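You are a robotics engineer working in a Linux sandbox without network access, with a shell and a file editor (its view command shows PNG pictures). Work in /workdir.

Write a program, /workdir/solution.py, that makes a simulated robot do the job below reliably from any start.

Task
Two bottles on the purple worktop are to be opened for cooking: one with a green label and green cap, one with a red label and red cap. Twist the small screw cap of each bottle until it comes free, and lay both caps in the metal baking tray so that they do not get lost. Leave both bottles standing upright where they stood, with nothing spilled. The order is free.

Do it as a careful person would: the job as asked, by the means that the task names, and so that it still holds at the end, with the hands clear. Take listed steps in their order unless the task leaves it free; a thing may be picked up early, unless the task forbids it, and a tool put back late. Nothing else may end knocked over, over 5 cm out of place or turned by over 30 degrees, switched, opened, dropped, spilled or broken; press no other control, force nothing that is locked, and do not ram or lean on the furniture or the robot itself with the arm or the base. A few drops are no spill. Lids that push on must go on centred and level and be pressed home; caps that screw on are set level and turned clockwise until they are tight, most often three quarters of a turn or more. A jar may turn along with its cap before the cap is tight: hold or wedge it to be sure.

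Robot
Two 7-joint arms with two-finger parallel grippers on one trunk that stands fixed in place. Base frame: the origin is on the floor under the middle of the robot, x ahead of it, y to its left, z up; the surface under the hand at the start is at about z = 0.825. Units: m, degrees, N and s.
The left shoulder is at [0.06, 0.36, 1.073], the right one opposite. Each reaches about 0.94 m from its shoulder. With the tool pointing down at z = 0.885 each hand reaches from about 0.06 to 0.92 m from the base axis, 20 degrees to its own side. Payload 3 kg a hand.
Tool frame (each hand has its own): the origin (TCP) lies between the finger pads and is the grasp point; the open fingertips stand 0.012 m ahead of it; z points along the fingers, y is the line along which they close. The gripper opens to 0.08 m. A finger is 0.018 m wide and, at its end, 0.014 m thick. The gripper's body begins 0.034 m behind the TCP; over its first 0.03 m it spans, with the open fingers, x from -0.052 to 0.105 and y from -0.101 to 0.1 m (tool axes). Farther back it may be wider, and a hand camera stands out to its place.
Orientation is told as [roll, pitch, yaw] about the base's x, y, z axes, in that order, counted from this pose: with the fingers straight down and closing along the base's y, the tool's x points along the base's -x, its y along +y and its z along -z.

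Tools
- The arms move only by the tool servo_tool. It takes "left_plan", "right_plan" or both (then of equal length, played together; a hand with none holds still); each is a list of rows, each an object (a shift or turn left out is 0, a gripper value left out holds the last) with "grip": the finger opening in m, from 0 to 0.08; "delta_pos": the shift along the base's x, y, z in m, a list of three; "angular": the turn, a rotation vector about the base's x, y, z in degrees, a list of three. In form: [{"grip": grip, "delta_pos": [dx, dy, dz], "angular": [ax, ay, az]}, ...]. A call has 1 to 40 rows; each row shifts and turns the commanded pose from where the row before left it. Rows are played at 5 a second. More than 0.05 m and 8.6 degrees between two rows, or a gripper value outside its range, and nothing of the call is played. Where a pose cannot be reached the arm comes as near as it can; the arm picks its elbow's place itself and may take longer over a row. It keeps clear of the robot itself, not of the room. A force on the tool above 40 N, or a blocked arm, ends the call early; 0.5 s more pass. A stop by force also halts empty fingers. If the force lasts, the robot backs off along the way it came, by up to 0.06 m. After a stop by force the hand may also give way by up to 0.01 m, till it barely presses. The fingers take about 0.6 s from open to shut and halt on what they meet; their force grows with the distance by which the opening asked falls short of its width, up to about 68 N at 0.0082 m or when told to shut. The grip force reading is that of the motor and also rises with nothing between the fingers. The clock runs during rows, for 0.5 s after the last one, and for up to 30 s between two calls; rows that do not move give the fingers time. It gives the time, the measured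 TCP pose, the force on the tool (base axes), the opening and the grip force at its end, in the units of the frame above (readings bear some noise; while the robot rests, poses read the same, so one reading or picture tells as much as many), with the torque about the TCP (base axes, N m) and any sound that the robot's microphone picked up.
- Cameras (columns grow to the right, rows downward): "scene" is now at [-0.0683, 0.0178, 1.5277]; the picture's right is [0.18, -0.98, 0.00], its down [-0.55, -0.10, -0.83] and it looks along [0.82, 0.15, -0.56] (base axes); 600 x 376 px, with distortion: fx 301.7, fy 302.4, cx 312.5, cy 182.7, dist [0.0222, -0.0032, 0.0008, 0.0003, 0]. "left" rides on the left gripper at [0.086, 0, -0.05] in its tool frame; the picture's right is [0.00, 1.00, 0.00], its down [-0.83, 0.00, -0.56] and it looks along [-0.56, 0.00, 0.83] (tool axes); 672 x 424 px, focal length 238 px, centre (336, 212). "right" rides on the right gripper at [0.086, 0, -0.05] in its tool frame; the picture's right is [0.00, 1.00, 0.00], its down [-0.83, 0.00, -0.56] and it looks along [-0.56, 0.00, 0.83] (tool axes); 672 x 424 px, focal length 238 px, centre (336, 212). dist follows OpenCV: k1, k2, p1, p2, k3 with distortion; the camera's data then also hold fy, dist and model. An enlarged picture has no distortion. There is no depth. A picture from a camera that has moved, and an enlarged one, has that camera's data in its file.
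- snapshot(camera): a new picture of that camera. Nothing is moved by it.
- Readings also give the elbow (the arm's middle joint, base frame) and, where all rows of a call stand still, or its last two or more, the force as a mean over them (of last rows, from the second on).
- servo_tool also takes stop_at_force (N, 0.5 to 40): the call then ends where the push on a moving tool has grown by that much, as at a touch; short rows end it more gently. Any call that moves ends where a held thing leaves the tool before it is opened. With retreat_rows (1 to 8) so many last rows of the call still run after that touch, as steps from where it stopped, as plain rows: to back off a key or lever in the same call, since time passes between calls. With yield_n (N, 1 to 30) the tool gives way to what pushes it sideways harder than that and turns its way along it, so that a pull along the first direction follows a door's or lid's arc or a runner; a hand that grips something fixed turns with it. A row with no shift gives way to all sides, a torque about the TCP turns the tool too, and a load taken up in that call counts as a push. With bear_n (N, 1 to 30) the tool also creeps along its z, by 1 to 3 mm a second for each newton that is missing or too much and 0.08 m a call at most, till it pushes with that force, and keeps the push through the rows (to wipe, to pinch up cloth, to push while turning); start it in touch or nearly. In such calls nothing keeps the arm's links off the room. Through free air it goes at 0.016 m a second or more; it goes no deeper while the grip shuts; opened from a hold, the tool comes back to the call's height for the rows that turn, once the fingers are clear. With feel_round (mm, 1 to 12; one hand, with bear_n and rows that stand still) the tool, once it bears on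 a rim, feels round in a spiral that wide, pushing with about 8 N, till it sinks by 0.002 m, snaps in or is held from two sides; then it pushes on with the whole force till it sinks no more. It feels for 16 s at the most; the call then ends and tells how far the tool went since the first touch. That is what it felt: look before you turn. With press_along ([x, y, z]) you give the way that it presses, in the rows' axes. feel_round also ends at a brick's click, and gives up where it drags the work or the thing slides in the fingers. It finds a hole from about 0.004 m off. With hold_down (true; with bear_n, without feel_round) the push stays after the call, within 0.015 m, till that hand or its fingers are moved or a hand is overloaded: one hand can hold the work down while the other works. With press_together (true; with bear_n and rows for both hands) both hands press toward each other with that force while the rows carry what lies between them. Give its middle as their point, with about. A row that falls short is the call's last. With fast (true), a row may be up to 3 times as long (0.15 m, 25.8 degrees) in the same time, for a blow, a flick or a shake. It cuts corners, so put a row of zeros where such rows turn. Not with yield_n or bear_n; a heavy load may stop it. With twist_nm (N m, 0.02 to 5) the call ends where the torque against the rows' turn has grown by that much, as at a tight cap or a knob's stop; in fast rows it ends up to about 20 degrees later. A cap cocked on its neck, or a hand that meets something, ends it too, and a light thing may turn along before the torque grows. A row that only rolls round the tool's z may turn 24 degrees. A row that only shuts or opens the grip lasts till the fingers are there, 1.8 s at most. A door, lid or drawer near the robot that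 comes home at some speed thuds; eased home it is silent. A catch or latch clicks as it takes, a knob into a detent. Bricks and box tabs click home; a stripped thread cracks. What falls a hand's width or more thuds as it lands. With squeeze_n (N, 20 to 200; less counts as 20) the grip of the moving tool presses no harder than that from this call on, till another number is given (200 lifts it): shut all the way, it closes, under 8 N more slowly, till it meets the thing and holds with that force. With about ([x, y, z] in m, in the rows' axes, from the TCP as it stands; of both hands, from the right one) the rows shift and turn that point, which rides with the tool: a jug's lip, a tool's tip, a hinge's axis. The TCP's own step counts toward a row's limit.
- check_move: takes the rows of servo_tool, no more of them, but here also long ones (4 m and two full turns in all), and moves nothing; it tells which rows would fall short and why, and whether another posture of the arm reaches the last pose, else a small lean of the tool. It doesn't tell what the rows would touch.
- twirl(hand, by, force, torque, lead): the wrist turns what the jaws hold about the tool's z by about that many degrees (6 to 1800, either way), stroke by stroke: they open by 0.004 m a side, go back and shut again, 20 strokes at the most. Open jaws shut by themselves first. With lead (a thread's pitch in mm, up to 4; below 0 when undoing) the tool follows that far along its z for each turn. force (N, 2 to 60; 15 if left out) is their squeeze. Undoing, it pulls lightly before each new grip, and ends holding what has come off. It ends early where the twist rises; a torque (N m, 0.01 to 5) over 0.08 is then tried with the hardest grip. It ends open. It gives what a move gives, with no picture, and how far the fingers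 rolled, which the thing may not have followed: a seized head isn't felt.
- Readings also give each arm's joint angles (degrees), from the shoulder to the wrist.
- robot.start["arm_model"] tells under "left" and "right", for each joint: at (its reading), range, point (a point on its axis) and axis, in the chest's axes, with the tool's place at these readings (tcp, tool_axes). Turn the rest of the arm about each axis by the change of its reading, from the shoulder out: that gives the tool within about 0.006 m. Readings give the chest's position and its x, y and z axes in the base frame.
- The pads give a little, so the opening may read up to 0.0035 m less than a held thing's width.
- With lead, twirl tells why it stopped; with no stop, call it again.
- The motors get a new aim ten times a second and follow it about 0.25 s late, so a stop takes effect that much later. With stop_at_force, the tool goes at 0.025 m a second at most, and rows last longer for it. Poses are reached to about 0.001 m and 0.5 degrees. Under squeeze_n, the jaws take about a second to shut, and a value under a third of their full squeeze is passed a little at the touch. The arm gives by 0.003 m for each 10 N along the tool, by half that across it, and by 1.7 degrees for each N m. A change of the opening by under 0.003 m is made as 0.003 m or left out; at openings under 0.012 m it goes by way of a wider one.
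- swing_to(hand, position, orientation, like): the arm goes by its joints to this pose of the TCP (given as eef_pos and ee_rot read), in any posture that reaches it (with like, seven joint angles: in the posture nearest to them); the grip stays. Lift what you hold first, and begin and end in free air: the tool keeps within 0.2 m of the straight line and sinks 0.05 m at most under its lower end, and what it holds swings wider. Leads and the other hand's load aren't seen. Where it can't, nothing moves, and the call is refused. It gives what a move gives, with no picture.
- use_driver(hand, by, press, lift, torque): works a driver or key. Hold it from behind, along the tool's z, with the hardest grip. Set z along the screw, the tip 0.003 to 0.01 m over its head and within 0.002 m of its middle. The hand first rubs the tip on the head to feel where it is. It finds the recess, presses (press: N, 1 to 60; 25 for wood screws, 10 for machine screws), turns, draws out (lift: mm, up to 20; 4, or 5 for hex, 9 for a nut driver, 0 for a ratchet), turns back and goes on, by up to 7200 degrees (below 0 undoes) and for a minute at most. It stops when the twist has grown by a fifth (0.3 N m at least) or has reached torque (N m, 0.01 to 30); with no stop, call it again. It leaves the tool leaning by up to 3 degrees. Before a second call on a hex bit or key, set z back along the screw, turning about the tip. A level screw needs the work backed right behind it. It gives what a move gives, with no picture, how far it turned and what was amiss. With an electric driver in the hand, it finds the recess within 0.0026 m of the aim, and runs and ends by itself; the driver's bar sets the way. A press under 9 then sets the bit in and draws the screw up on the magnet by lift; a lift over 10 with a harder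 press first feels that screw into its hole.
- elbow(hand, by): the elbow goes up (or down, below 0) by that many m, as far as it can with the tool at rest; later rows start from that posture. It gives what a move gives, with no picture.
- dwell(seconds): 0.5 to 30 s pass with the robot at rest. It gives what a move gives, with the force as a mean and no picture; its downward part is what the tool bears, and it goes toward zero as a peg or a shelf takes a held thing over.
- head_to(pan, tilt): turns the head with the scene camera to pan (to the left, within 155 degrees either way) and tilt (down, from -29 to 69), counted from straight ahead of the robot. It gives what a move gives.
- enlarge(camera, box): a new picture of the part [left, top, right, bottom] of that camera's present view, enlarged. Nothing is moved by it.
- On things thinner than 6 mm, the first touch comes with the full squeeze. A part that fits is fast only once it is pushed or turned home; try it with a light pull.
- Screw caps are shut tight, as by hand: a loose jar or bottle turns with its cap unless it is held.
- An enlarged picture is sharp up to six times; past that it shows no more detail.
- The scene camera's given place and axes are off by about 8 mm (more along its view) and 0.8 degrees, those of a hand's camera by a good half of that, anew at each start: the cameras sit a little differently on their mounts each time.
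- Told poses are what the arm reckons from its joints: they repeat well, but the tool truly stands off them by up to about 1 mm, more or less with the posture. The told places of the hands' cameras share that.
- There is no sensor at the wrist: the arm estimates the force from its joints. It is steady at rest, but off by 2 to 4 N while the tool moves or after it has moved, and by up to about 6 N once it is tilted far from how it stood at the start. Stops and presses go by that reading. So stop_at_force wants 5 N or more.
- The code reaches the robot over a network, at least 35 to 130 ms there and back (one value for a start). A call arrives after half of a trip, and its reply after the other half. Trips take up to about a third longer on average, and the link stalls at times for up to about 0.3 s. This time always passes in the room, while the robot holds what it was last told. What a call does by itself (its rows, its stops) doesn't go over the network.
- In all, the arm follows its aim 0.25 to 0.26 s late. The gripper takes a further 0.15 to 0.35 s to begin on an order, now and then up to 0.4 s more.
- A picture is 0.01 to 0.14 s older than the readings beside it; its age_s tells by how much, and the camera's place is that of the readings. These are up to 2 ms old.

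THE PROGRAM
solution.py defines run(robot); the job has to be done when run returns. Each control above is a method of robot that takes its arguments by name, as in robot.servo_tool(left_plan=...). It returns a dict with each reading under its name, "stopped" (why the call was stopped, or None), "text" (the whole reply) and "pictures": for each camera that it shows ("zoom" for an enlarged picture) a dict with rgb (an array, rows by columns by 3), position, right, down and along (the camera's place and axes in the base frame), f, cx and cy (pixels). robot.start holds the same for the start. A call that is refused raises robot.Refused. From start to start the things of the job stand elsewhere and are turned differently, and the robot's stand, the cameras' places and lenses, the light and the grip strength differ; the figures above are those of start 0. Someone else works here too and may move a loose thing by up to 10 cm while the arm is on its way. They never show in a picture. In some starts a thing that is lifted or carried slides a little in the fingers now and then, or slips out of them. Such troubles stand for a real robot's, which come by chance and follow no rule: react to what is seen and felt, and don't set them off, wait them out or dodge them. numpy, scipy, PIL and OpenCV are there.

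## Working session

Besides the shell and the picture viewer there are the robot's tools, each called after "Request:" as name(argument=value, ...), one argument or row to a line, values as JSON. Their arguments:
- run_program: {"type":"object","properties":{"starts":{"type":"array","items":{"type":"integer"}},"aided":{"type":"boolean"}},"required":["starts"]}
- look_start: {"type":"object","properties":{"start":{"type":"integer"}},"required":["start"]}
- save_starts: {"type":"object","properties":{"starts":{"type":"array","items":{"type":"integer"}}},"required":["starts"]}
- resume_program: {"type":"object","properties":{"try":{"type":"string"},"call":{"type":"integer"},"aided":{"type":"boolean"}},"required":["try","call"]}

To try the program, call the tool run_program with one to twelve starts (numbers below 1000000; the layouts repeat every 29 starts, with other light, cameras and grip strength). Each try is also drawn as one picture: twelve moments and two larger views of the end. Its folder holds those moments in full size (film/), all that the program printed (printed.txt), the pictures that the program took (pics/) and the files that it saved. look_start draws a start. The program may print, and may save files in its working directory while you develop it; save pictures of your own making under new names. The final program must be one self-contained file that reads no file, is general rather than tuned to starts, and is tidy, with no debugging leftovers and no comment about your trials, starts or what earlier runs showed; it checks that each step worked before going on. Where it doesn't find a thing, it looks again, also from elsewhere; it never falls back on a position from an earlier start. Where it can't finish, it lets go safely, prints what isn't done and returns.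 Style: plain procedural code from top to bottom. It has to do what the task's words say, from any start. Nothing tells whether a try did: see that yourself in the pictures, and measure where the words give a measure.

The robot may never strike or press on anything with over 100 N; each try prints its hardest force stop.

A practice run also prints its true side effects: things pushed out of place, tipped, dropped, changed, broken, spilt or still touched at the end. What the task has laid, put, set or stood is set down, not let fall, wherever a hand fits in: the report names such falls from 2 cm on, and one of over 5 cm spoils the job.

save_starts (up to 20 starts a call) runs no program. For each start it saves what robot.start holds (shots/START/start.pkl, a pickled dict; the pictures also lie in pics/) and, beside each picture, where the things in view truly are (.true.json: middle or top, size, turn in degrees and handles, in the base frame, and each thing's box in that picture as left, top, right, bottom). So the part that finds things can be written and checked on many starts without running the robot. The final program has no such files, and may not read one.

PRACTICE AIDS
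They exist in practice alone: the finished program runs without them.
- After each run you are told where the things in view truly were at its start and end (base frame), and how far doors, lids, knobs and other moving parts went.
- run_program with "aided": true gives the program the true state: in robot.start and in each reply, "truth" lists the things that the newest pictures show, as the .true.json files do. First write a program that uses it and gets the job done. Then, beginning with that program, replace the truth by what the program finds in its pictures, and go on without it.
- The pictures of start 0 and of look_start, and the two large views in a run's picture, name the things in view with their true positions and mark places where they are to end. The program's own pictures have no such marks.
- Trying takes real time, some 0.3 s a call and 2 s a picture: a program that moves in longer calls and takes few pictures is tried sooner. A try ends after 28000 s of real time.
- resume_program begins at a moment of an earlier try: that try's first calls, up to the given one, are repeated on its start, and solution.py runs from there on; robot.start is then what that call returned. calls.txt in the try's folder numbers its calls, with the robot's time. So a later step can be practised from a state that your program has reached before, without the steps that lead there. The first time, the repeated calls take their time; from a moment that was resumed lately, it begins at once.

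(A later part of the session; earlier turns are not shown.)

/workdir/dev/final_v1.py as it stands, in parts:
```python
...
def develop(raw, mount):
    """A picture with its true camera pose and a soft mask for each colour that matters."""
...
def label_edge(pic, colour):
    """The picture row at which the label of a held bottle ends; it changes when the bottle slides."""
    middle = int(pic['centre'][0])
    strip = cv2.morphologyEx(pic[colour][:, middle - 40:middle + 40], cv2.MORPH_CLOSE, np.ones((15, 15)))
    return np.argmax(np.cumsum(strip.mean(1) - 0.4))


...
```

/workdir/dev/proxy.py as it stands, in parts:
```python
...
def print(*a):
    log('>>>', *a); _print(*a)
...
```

View /workdir/dev/a.png

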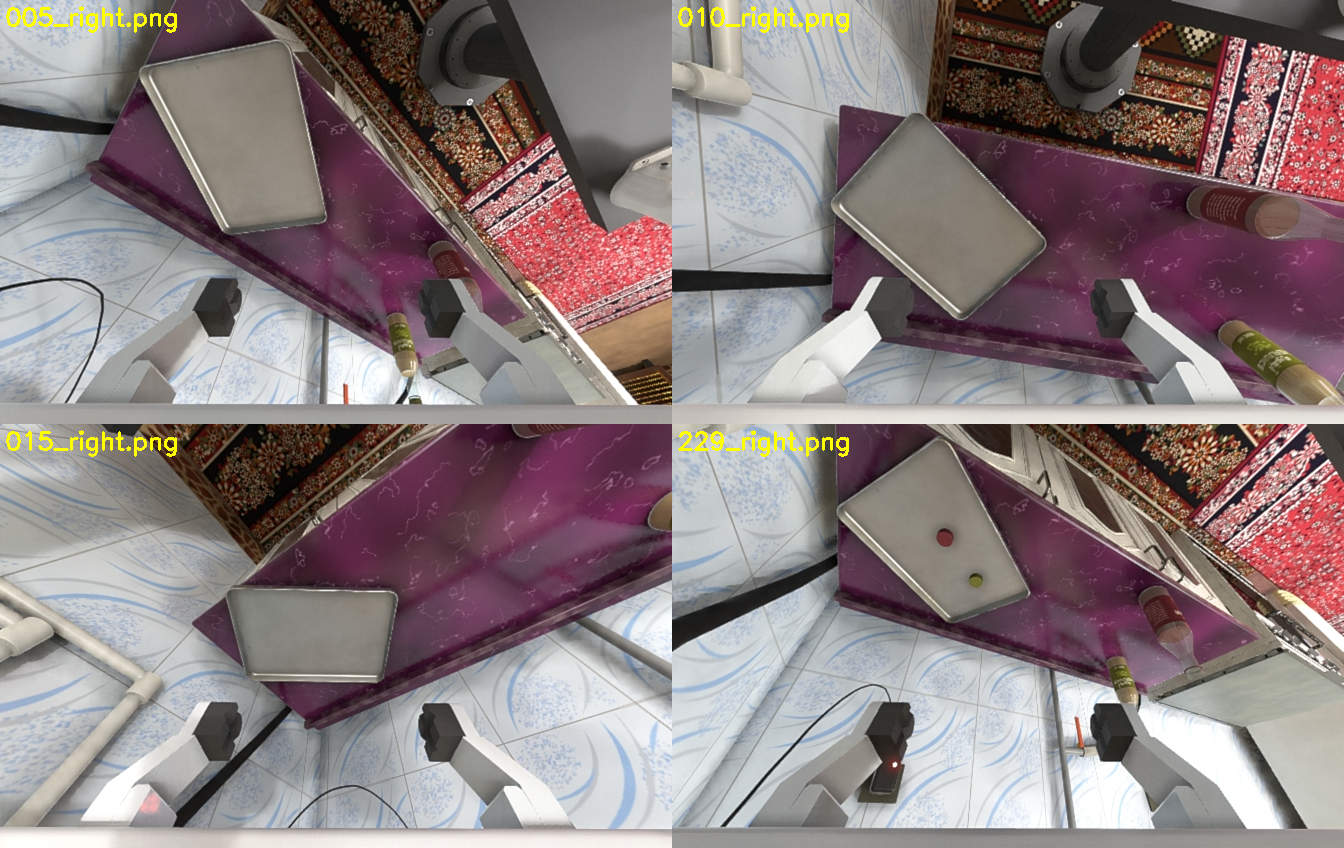

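```bash
cd /workdir && python3 - <<'E'
import cv2,glob,numpy as np
d='runs/013_start598764/pics/'
ims=[cv2.imread(d+f) for f in ('020_right.png','000_scene.png')]
ims[1]=cv2.resize(ims[1],(677,424))
cv2.imwrite('dev/a.png',np.hstack(ims))
E
sed -n 850,1062p solution.py
```

```text
def watch(robot, cell, hands, colours=COLOURS):
    """Check with these hands' cameras that nothing has been moved."""
    moved = note_changes(cell, [look(robot, cell, hand) for hand in hands], colours)
    if moved:
        raise Trouble(f'{moved[0]} has been moved')


def cap_in_tray(cell, colour):
    return colour in cell['loose'] and bool(tray_inset(cell['tray'], cell['loose'][colour]) > 0.015)


# ---------------------------------------------------------------- bottles

def sight(robot, cell, hand, colour, stop):
    """The stop at which the bottle right in front of the hand truly stands."""
    pic = look(robot, cell, hand)
    guesses = [stop[:2] + ahead * heading(stop[2]) for ahead in (0, 0.01, -0.01)]
    place, fits = max((fit_round([pic], colour, xy, 'label') for xy in guesses), key=lambda fit: fit[1][0])
    if fits[0] < 0.15 or label_score([pic], colour, place[None, :2])[0] < 0.25 or length(place[:2] - stop[:2]) > 0.02:
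        raise Trouble(f'the {colour} bottle is not in front of the hand')
    return at_height(place[:2], stop[2])


def close_in(robot, cell, hand, colour, stop, backs):
    """Step up to a bottle by sight and grip it. Gives the stop at which it is held."""
    for back in backs:
        stop = sight(robot, cell, hand, colour, stop)
        cell['way back'][hand] = way_up(cell['arms'][hand], stop, max(back, BACK_OFF))
        move(robot, cell, hand, hold_pose(stop, back), 0.008)
    bottle = cell['bottles'][colour]
    bottle.update(at=stop[:2], home=bottle['home'] if bottle['away'] else stop[:2], away=True)
    if abs(grip(robot, cell, hand, 0.0, BOTTLE_SQUEEZE) - 2 * BOTTLE_R) > 0.01:
        raise Trouble(f'the {colour} bottle is not in the fingers')
    return stop


def take_bottle(robot, cell, trip):
    """Come down beside a bottle, watching it on the way, and grip it."""
    hand, stop = trip['hand'], trip['stops'][0]
    beside, above, high = way_up(cell['arms'][hand], stop, STAND_OFF)
    watch(robot, cell, HANDS)
    swing(robot, cell, hand, high, trip['first'])
    cell['way back'][hand] = [above, high]
    for pose in np.linspace(above, beside, 5):
        move(robot, cell, hand, pose, 0.012)
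        watch(robot, cell, (hand, OTHER[hand]))
    return close_in(robot, cell, hand, trip['colour'], stop, (0.05, BACK_OFF, 0.0))


def set_down(robot, cell, hand):
    """Lower a held bottle until the worktop bears it."""
    play(robot, cell, hand, at_level(cell['aim'][hand], HOLD_Z - 0.002), 0.0012, stop_at_force=12)


def let_go(robot, cell, hand, stop):
    """Open the fingers round a standing bottle and draw them back a little."""
    grip(robot, cell, hand, 0.08)
    move(robot, cell, hand, hold_pose(stop, BACK_OFF), 0.005)


def haul(robot, cell, hand, colour, stop, goal):
    """Carry the held bottle just above the worktop toward a goal, in stages, and set it down.

    Gives the stop reached, and whether the bottle still sits in the fingers as it did.
    """
    bottle = cell['bottles'][colour]
    edge = label_edge(look(robot, cell, hand), colour)
    stopped = play(robot, cell, hand, hold_pose(stop, z=HOLD_Z + LIFT), 0.004)
    for stage in np.linspace(stop, goal, 2 + int(length((goal - stop) / [0.08, 0.08, 30])))[1:]:
        if stopped or abs(label_edge(look(robot, cell, hand), colour) - edge) > SLIDE_PIXELS:
            break
        watch(robot, cell, [OTHER[hand]], [OTHER[colour]])
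        stopped = play(robot, cell, hand, hold_pose(stage, z=HOLD_Z + LIFT), 0.005, stop_at_force=7)
        reached = stop_of(cell['aim'][hand])
        bottle.update(at=reached[:2], turned=bottle['turned'] + reached[2] - stop[2])
        cell['way back'][hand] = way_up(cell['arms'][hand], reached, BACK_OFF)
        stop = reached
    set_down(robot, cell, hand)
    return stop, abs(label_edge(look(robot, cell, hand), colour) - edge) <= SLIDE_PIXELS


def carry(robot, cell, hand, colour, stop, goal):
    """Bring the held bottle to a goal and stand it there. Whenever it has slid it is gripped anew."""
    for _ in range(8):
        if length((goal - stop)[:2]) < 0.005 and abs(goal[2] - stop[2]) < 3:
            return stop
        stop, firm = haul(robot, cell, hand, colour, stop, goal)
        if not firm:
            let_go(robot, cell, hand, stop)
            stop = close_in(robot, cell, hand, colour, stop, [0.0])
    raise Trouble(f'the {colour} bottle does not get to its goal')


def withdraw(robot, cell, hand):
    """Stand a held bottle down, let go of all but a freed cap, and go back to the lookout."""
    if not holds_cap(cell, hand):
        cell['held caps'].pop(hand, None)
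    if not cell['way back'][hand]:
        return
    sideways, opening = cell['aim'][hand][4] < -45, reading(cell, hand, 'grip_width')
    if sideways and opening < 0.075:
        set_down(robot, cell, hand)
        grip(robot, cell, hand, 0.08)
    elif opening < 0.05 and hand not in cell['held caps']:
        grip(robot, cell, hand, CAP_OPENING)
    while cell['way back'][hand]:
        pose = np.concatenate([cell['way back'][hand][0][:3], cell['aim'][hand][3:]])
        far = length((pose - cell['aim'][hand])[:3])
        if far > 0.004 and play(robot, cell, hand, pose, min(far / 5, 0.025)):
            raise Trouble(f'the {hand} hand was stopped on its way back')
        del cell['way back'][hand][0]
    if not sideways:
        if hand not in cell['held caps']:
            grip(robot, cell, hand, 0.08)
        play(robot, cell, hand, LOOKOUT * MIRROR[hand], 0.03)
    to_lookout(robot, cell, hand)


# ---------------------------------------------------------------- caps

def holds_cap(cell, hand):
    return 0.01 < reading(cell, hand, 'grip_width') < 2 * CAP_R + 0.004


def twist_off(robot, cell, colour):
    """With the bottle held by the left hand, unscrew its cap with the right and lift it clear."""
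    bottle = cell['bottles'][colour]
    yaw = bearing(bottle['at'] - cell['arms']['right']['point'][0, :2]) - 80
    above = top_pose(bottle['at'], CAP_TRAVEL_Z - 0.015, yaw)
    cell['way back']['right'] = [above]
    pics = []
    for turn in (80, 0):
        move(robot, cell, 'right', above + [0, 0, 0, 0, 0, turn])
        pics.append(look(robot, cell, 'right'))
    place, fits = max((fit_round(pics, colour, bottle['at'], 'cap', rise) for rise in (0, 0.007, 0.014)),
                      key=lambda fit: fit[1].max() - 10 * abs(fit[0][2]))
    if fits.max() < 0.4 or length(place[:2] - bottle['at']) > 0.008:
        raise Trouble(f'the {colour} cap is not seen on the held bottle')
    pose = top_pose(place[:2], TOP + CAP_LOW + CAP_GRIP + max(place[2], 0), yaw)
    for squeeze, force in ((CAP_SQUEEZE, 25), (65, 50)):
        move(robot, cell, 'right', pose, 0.008)
        grip(robot, cell, 'right', 0.0, squeeze)
        if not holds_cap(cell, 'right'):
            raise Trouble(f'the {colour} cap is not in the fingers')
        move(robot, cell, 'right', pose + [0, 0, 0.0005, 0, 0, 60])
        wrist = reading(cell, 'right', 'joint angles')[6]
        cell['now'] = robot.twirl(hand='right', by=-900, force=force, lead=-3)
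        cell['aim']['right'][5] += wrist - reading(cell, 'right', 'joint angles')[6]  # keeps count of full turns
        cell['aim']['right'] = measured(cell, 'right')
        if 'come off' in str(cell['now']['stopped']):
            break
        grip(robot, cell, 'right', CAP_OPENING)
    grip(robot, cell, 'right', 0.0, CAP_SQUEEZE)
    if play(robot, cell, 'right', at_level(cell['aim']['right'], pose[2] + 0.03), 0.003, stop_at_force=15):
        raise Trouble(f'the {colour} cap does not lift off')
    bottle['capped'], cell['held caps']['right'] = False, colour
    move(robot, cell, 'right', at_level(cell['aim']['right'], CAP_TRAVEL_Z), 0.015)


def touch_down(robot, cell, hand, z):
    """Lower the fingers gently to a height or till they touch. Gives how far above it they are."""
    move(robot, cell, hand, at_level(cell['aim'][hand], TOP + 0.05), 0.008)
    for _ in range(3):
        play(robot, cell, hand, at_level(cell['aim'][hand], z), 0.0012, stop_at_force=6)
        if measured(cell, hand)[2] < z + 0.012:
            break
    return measured(cell, hand)[2] - z


def lay_cap(robot, cell, hand):
    """Lay the held cap in the tray or, if the hand does not reach there, on the worktop."""
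    colour, moved, blocked = cell['held caps'][hand], [], []
    for _ in range(5):
        if not holds_cap(cell, hand):
            raise Trouble(f'the {colour} cap has left the fingers')
        way = way_down(cell, hand, *laying_spots(cell, hand, blocked))
        if way is None:
            raise Trouble(f'the {hand} hand finds no free way down')
        high, low = way
        cell['way back'][hand] = [high]
        move(robot, cell, hand, high, 0.025)
        changes = note_changes(cell, [look(robot, cell, hand)], [OTHER[colour]])
        if changes:
            moved += changes
            continue
        move(robot, cell, hand, low, 0.02)
        cell['way back'][hand] = [low, high]
        in_tray = tray_inset(cell['tray'], low[:2]) > 0
        ground = low[:2] + grid((-0.035, -0.035), (0.035, 0.035), 0.005)
        clear = not in_tray or plan_view([look(robot, cell, hand)], 'purple', ground, TOP).mean() < 0.05
        # An early touch means something lies there; one at the next spot too, that the cap has slid down.
        if clear and touch_down(robot, cell, hand, TOP + CAP_GRIP - 0.001) < (0.024 if blocked else 0.014):
            break
        blocked.append(low[:2])
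        for pose in (low, high):
            move(robot, cell, hand, pose, 0.02)
    else:
        raise Trouble(f'there is no clear place for the {colour} cap')
    move(robot, cell, hand, cell['aim'][hand] + [0, 0, 0.0015, 0, 0, 0])  # or the opening fingers drag the tray
    grip(robot, cell, hand, CAP_OPENING)
    del cell['held caps'][hand]
    move(robot, cell, hand, low, 0.01)
    xy = find_cap([look(robot, cell, hand)], colour, low[:2] - 0.06, low[:2] + 0.06)
    if xy is None or not in_tray:
        raise Trouble(f'the {colour} cap is not seen in the tray')
    cell['loose'][colour] = xy
    cell['laid'].add(colour)
    withdraw(robot, cell, hand)
    if moved:
        raise Trouble(f'{moved[0]} has been moved')


def fetch_cap(robot, cell, colour, hand, high, low):
```

View /workdir/dev/a.png

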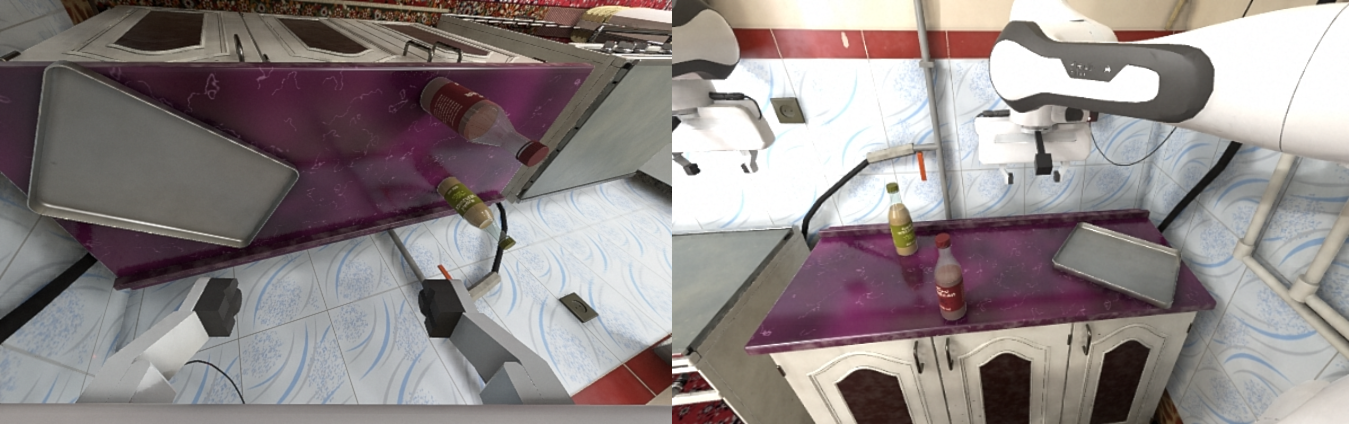

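```bash
cd /workdir && python3 - <<'E'
import cv2,glob,re,numpy as np
im=cv2.imread('runs/013_start598764/pics/000_scene.png')[80:130,345:405]
cv2.imwrite('dev/a.png',cv2.resize(im,None,fx=8,fy=8,interpolation=cv2.INTER_CUBIC))
tot=0
for b in ('011','012','013'):
    out=[]
    for d in sorted(glob.glob(f'runs/{b}_start*'),key=lambda d:int(d.split('start')[1])):
        rows=[l.split() for l in open(d+'/calls.txt') if re.match(r'\d+ ',l)]
        s=''.join({'servo_tool':'v','snapshot':'S','twirl':'T','swing_to':'W'}.get(r[3],'?') for r in rows)
        t=[float(r[1]) for r in rows]
        hits=[m.start() for m in re.finditer(r'(?=vSvvSvvS)',s)]
        hits=[(int(rows[h][0]),round(t[h+7]-t[h+1],1)) for h in hits]
        out.append((d.split('start')[1],s.count('T'),hits))
    for o in out: print(b,*o)
E
```

```text
011 1073 2 []
011 1393 2 []
011 1713 2 [(58, 7.4)]
011 2033 2 []
011 2353 2 [(49, 7.6), (108, 8.0)]
011 2673 2 []
011 2993 2 []
011 3313 2 []
011 3633 2 [(49, 7.4), (59, 7.6), (69, 7.0), (79, 7.5), (91, 7.0), (191, 7.3), (295, 7.9)]
011 3953 2 []
011 4273 2 [(154, 6.9), (164, 7.1), (239, 7.0)]
011 4593 2 []
012 4913 2 []
012 5233 2 []
012 5553 2 []
012 5873 2 []
012 6193 2 []
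012 6513 2 [(51, 7.2), (61, 7.7), (71, 7.3)]
012 6833 2 []
012 7153 2 []
012 7473 2 []
012 7793 2 [(145, 6.9), (163, 7.4), (173, 8.0), (185, 7.4), (195, 6.9)]
012 8113 2 [(92, 7.1)]
012 8433 2 []
013 8753 2 [(107, 6.7)]
013 9073 2 []
013 9393 2 []
013 9713 2 []
013 10033 2 []
013 52011 2 []
013 131417 2 []
013 270923 2 [(49, 7.7), (147, 7.5)]
013 411058 2 []
013 598764 2 []
013 733309 2 []
013 901276 2 []
```

View /workdir/dev/a.png

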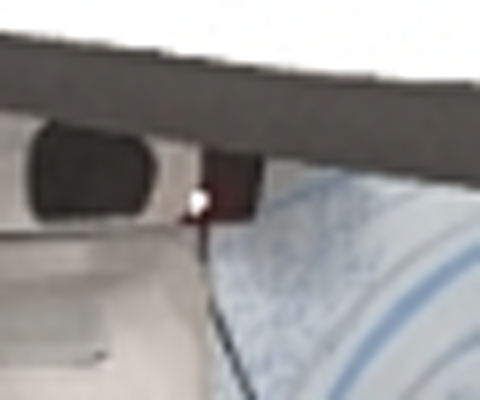

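```bash
cd /workdir && sed -n 279,285p solution.py && grep -n "SLIDE_PIXELS =\|^LIFT\|LIFT =" solution.py && sed -n 125,148p solution.py && sed -n 759,768p solution.py && sed -n 1091,1193p solution.py && ls runs/011_start3633/pics/*.png | sed 's/.*\///' | sed -n 25,60p | tr '\n' ' '; sed -n 40,100p runs/011_start3633/calls.txt | awk '{printf "%s:%s ", $1, substr($4,1,2)}'
```

```text
def label_edge(pic, colour):
    """The picture row at which the label of a held bottle ends; it changes when the bottle slides."""
    middle = int(pic['centre'][0])
    strip = cv2.morphologyEx(pic[colour][:, middle - 40:middle + 40], cv2.MORPH_CLOSE, np.ones((15, 15)))
    return np.argmax(np.cumsum(strip.mean(1) - 0.4))


35:HOLD_Z, HOLD_PITCH, HOLD_SHORT, LIFT = TOP + 0.131, -78, 0.004, 0.014
40:SLIDE_PIXELS = 12  # how far a held bottle's label moves in the picture when it slides by 5 mm
def ramp(value, zero, one):
    return np.clip((value - zero) / (one - zero), 0, 1)


def develop(raw, mount):
    """A picture with its true camera pose and a soft mask for each colour that matters."""
    image = (raw['rgb'] / mount['cast'] / 255).astype(np.float32)
    hue, sat, val = cv2.split(cv2.cvtColor(cv2.GaussianBlur(image, (0, 0), 0.8), cv2.COLOR_RGB2HSV))
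    hue = (hue + 180) % 360 - 180
    lit = ramp(val, 0.04, 0.08)
    grey = lit * ramp(sat, 0.28, 0.18) * (1 - ramp(sat, 0.08, 0.14) * ramp(np.abs(hue + 45), 45, 30))
    grey[int(raw['cy']) + 45:] = 0  # the hand's own fingers fill the lower part
    axes = camera_axes(raw)
    return {'image': image, 'f': raw['f'], 'centre': np.array([raw['cx'], raw['cy']]) - 0.5,
            'place': raw['position'] + axes @ mount['offset'][:3],
            'axes': axes @ Rotation.from_rotvec(mount['offset'][3:]).as_matrix(),
            'green': lit * ramp(sat, 0.28, 0.40) * ramp(hue, 41, 47) * ramp(hue, 90, 75),
            'red': lit * ramp(sat, 0.36, 0.46) * ramp(hue, -17, -11) * ramp(hue, 12, 6),
            'pale green': lit * ramp(sat, 0.14, 0.21) * ramp(hue, 44, 50) * ramp(hue, 75, 65),
            'pale red': lit * ramp(sat, 0.14, 0.21) * ramp(np.abs(hue + 1), 12, 7),
            'purple': lit * ramp(sat, 0.10, 0.20) * ramp(hue, -85, -65) * ramp(hue, -12, -20),
            'grey': grey}


def snapshot(robot, hand):
    return robot.snapshot(camera=hand)['pictures'][hand]


def look(robot, cell, hand):
    return develop(snapshot(robot, hand), cell['mounts'][hand])


# ---------------------------------------------------------------- taking stock

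def make_trip(robot, cell, trip):
    """Take a bottle, bring it to the trip's stops, open it at the first if it is to be, and let go."""
    hand, colour = trip['hand'], trip['colour']
    bottle = cell['bottles'][colour]
    cell['failed'][hand].append(trip['stops'][0])  # counts as failed until the bottle is held
    stop = take_bottle(robot, cell, trip)
    cell['failed'][hand].pop()
    for number, planned in enumerate(trip['stops'][1:]):
        place = next(xy for xy in (bottle['home'], stop[:2], planned[:2]) if length(planned[:2] - xy) < 0.012)
        stop = carry(robot, cell, hand, colour, stop, at_height(place, planned[2]))
        if trip['uncap'] and number == 0:
            twist_off(robot, cell, colour)
            lay_cap(robot, cell, 'right')
    let_go(robot, cell, hand, stop)
    bottle['at'] = sight(robot, cell, hand, colour, stop)[:2]
    bottle['away'] = not at_home(bottle)
    withdraw(robot, cell, hand)
    if length(bottle['at'] - stop[:2]) > 0.01:
        raise Trouble(f'the {colour} bottle did not stay where it was set down')


def left_to_do(cell):
    """What is not done yet, in words."""
    undone = []
    for colour, bottle in cell['bottles'].items():
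        checks = [(bottle['seen'], 'bottle is not seen standing'), (not bottle['away'], 'bottle is not in its place'),
                  (not bottle['capped'], 'bottle is not open'), (cap_in_tray(cell, colour), 'cap is not in the tray')]
        undone += [f'the {colour} {fault}' for good, fault in checks if not good]
    return undone


def caps_to_fetch(cell):
    """Caps that lie outside the tray or fell into it, unless fetching them has failed too often."""
    return [colour for colour in cell['loose'] if cell['fetches'].count(colour) < FETCH_TRIES
            and not (colour in cell['laid'] and cap_in_tray(cell, colour))]


def work(robot, cell):
    """Do what is left of the job, going by the last survey."""
    if not all(bottle['seen'] for bottle in cell['bottles'].values()):
        raise Trouble('a bottle is not seen standing')
    for colour in caps_to_fetch(cell):
        cell['fetches'].append(colour)
        for trip in plan_room(cell, colour):
            make_trip(robot, cell, trip)
        way = way_to_cap(cell, colour)
        if way:
            fetch_cap(robot, cell, colour, *way)
    trips = plan_job(cell)
    for trip in trips:
        make_trip(robot, cell, trip)


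def first_state(start):
    """All that the program keeps in mind, as it is before the first survey."""
    cell = {
        'now': start,  # the robot's last reply
        'arms': {hand: arm_model(start, hand) for hand in HANDS},
        'aim': {hand: np.concatenate([start[f'{hand}_eef_pos'], start[f'{hand}_ee_rot']]) for hand in HANDS},
        'way back': {hand: [] for hand in HANDS},  # the poses by which a hand gets clear again
        'failed': {hand: [] for hand in HANDS},  # stops at which a hand did not get hold of a bottle
        'mounts': dict.fromkeys(HANDS),  # how each hand camera truly sits
        'bottles': {colour: {'seen': False, 'capped': True, 'away': False, 'turned': 0.0} for colour in COLOURS},
        'held caps': {},  # the colour of the cap that a hand holds
        'loose': {},  # where each cap lies that is off its bottle
        'laid': set(),  # the caps that were laid in the tray by hand
        'fetches': [],  # a cap's colour for each try to pick it up
    }
    cell['lookout'] = {hand: posture(cell, hand, (LOOKOUT * MIRROR[hand])[None])[0][0] for hand in HANDS}
    return cell


def clear_hands(robot, cell):
    """Withdraw both hands. Gives whether they got clear."""
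    clear = True
    for hand in ('right', 'left'):
        try:
            withdraw(robot, cell, hand)
        except (Trouble, robot.Refused) as trouble:
            print(f'The {hand} hand is not clear, as {trouble}.')
            clear = False
    return clear


def run(robot):
    """Survey, work and survey again, until a survey shows the job done."""
    cell = first_state(robot.start)
    for attempt in range(ROUNDS):
        if not clear_hands(robot, cell):
            continue
        try:
            take_stock(robot, cell, SURVEY_SHIFTS[attempt % len(SURVEY_SHIFTS)])
            for hand in list(cell['held caps']):
                lay_cap(robot, cell, hand)
            if not left_to_do(cell) and not caps_to_fetch(cell):
                break
            if attempt < ROUNDS - 1:
                work(robot, cell)
        except (Trouble, robot.Refused) as trouble:
            print(f'Looking again, as {trouble}.')
    clear_hands(robot, cell)
    undone = left_to_do(cell)
    print('Not done: ' + '; '.join(undone) + '.' if undone else 'Both bottles are open and their caps lie in the tray.')
045_right.png 046_left.png 048_left.png 050_left.png 054_left.png 056_left.png 059_left.png 062_left.png 066_left.png 068_left.png 071_left.png 074_left.png 078_left.png 080_left.png 083_left.png 086_left.png 090_left.png 092_left.png 095_left.png 098_left.png 102_left.png 104_left.png 105_right.png 109_left.png 112_left.png 116_left.png 118_left.png 119_right.png 122_left.png 123_right.png 125_left.png 126_right.png 129_left.png 130_right.png 134_left.png 136_right.png 40:se 41:sn 42:se 43:sn 44:se 45:se 46:sn 47:se 48:sn 49:se 50:sn 51:se 52:se 53:sn 54:se 55:se 56:sn 57:se 58:sn 59:se 60:sn 61:se 62:se 63:sn 64:se 65:se 66:sn 67:se 68:sn 69:se 70:sn 71:se 72:se 73:sn 74:se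 75:se 76:sn 77:se 78:sn 79:se 80:sn 81:se 82:se 83:sn 84:se 85:se 86:sn 87:se 88:sn 89:sn 90:se 91:se 92:sn 93:se 94:se 95:sn 96:se 97:se 98:sn 99:se 100:sn 
```

```bash
cd /workdir && python3 - <<'E'
import cv2,glob,re,json,numpy as np,sys
sys.path.insert(0,'.')
import importlib.util
sp=importlib.util.spec_from_file_location('s','dev/final_v1.py'); S=importlib.util.module_from_spec(sp); sp.loader.exec_module(S)
def edge(f):
    rgb=cv2.imread(f)[...,::-1]
    raw=dict(rgb=rgb,cy=212,cx=336,f=238,position=np.zeros(3),right=np.array([1.,0,0]),down=np.array([0,1.,0]),along=np.array([0,0,1.]))
    p=S.develop(raw,dict(cast=np.ones(3),offset=np.zeros(6)))
    return max(S.label_edge(p,c) for c in ('red','green'))
d='runs/011_start3633/pics/'
names=['046','048','050','056','059','062','068','071','074','080','083','086']
print([(n,int(edge(d+n+'_left.png'))) for n in names])
ims=[]
for n in names:
    im=cv2.imread(d+n+'_left.png'); cv2.putText(im,n,(5,25),0,.8,(0,255,255),2); ims.append(cv2.resize(im,None,fx=.6,fy=.6))
cv2.imwrite('dev/a.png',np.vstack([np.hstack(ims[i:i+3]) for i in range(0,12,3)]))
E
```

```text
[('046', 239), ('048', 271), ('050', 316), ('056', 355), ('059', 355), ('062', 319), ('068', 367), ('071', 367), ('074', 319), ('080', 362), ('083', 362), ('086', 318)]
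```

View /workdir/dev/a.png

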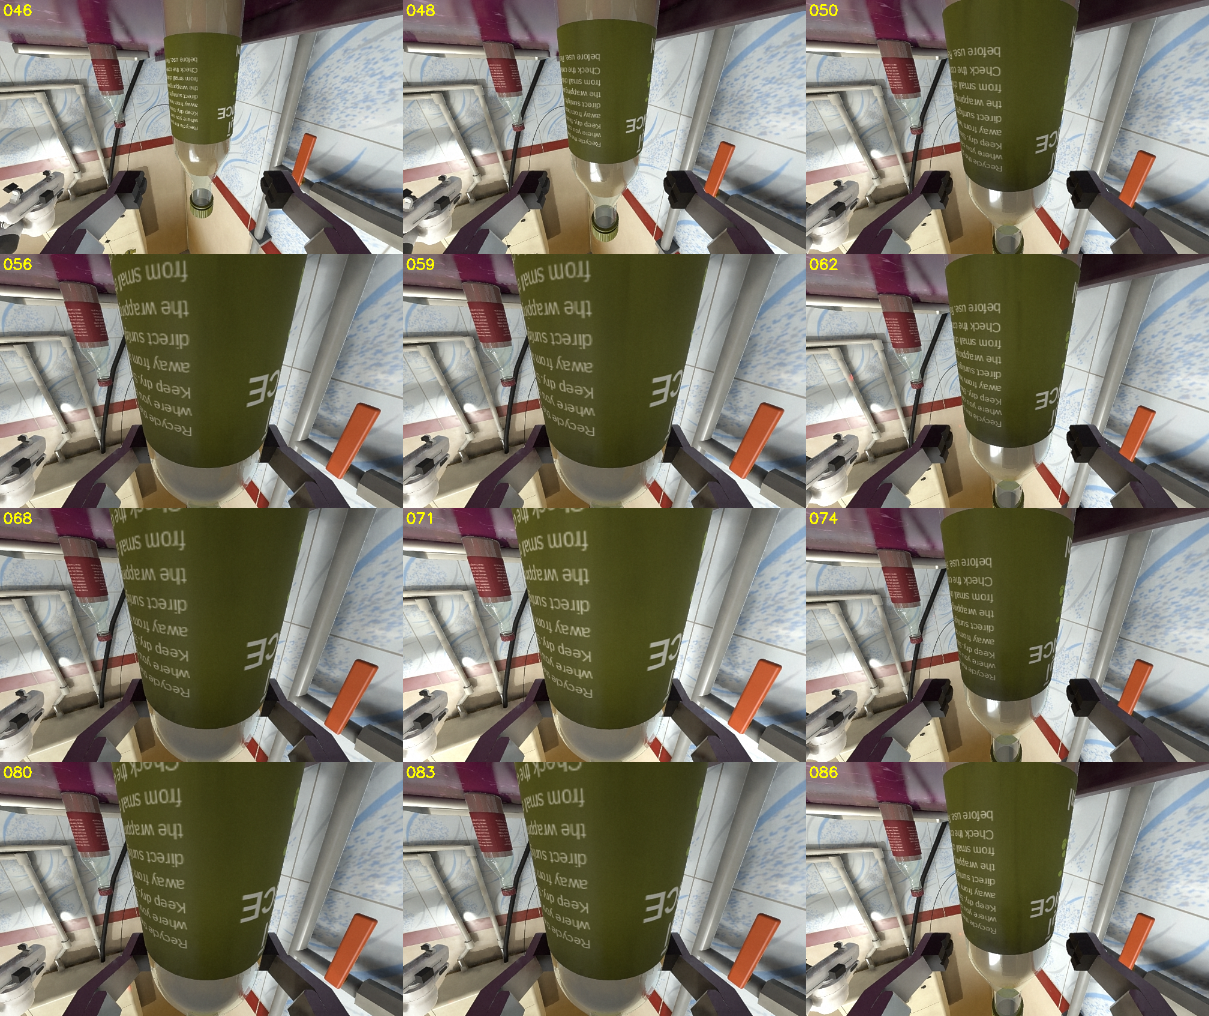

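```bash
cd /workdir && python3 - <<'E'
import cv2,glob,re,numpy as np,importlib.util
sp=importlib.util.spec_from_file_location('s','dev/final_v1.py'); S=importlib.util.module_from_spec(sp); sp.loader.exec_module(S)
def edge(f):
    rgb=cv2.imread(f)[...,::-1]
    raw=dict(rgb=rgb,cy=212,cx=336,f=238,position=np.zeros(3),right=np.array([1.,0,0]),down=np.array([0,1.,0]),along=np.array([0,0,1.]))
    p=S.develop(raw,dict(cast=np.ones(3),offset=np.zeros(6)))
    return int(max(S.label_edge(p,c) for c in ('red','green')))
for d in sorted(glob.glob('runs/01[123]_start*')):
    rows=[l.split() for l in open(d+'/calls.txt') if re.match(r'\d+ ',l)]
    s=''.join({'servo_tool':'v','snapshot':'S','twirl':'T','swing_to':'W'}.get(r[3],'?') for r in rows)
    pics=sorted(f for f in glob.glob(d+'/pics/*.png') if '/000_' not in f)
    if len(pics)!=s.count('S'): print(d,'count differs',len(pics),s.count('S')); continue
    for m in re.finditer(r'(?=vSvvSvvS)',s):
        k=s[:m.start()+1].count('S'); hand=pics[k].split('_')[-1]
        print(d[5:],hand[:-4],[edge(f) for f in pics[max(0,k-6):k+1] if f.endswith(hand)])
E
```

```text
011_start1713 left [375, 374, 364, 363]
011_start2353 left [248, 283, 335, 423, 400, 400]
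011_start2353 left [423, 423, 423, 402]
011_start3633 left [239, 271, 316, 396, 355, 355]
011_start3633 left [396, 355, 355, 319, 397, 367, 367]
011_start3633 left [397, 367, 367, 319, 394, 362, 362]
011_start3633 left [394, 362, 362, 318, 395, 367, 367]
011_start3633 left [367, 367, 320, 393, 394, 357]
011_start3633 right [247, 282, 332, 413, 423, 385]
011_start3633 right [246, 283, 333, 423, 380, 381]
011_start4273 left [372, 372, 372, 347]
011_start4273 left [372, 347, 312, 378, 348, 348]
011_start4273 left [380, 380, 347]
012_start6513 left [245, 274, 312, 372, 373, 348]
012_start6513 left [373, 348, 312, 368, 349, 349]
012_start6513 left [368, 349, 349, 316, 370, 341, 341]
012_start7793 left [370, 369, 346]
012_start7793 left [375, 375, 375, 338]
012_start7793 left [375, 338, 310, 369, 338, 339]
012_start7793 left [338, 339, 309, 374, 373, 348]
012_start7793 left [373, 348, 312, 371, 347, 347]
012_start8113 left [377, 377, 380, 335]
013_start270923 left [237, 268, 311, 384, 348, 348]
013_start270923 left [236, 268, 311, 386, 349, 349]
013_start8753 left [244, 278, 325, 408, 408, 369]
```

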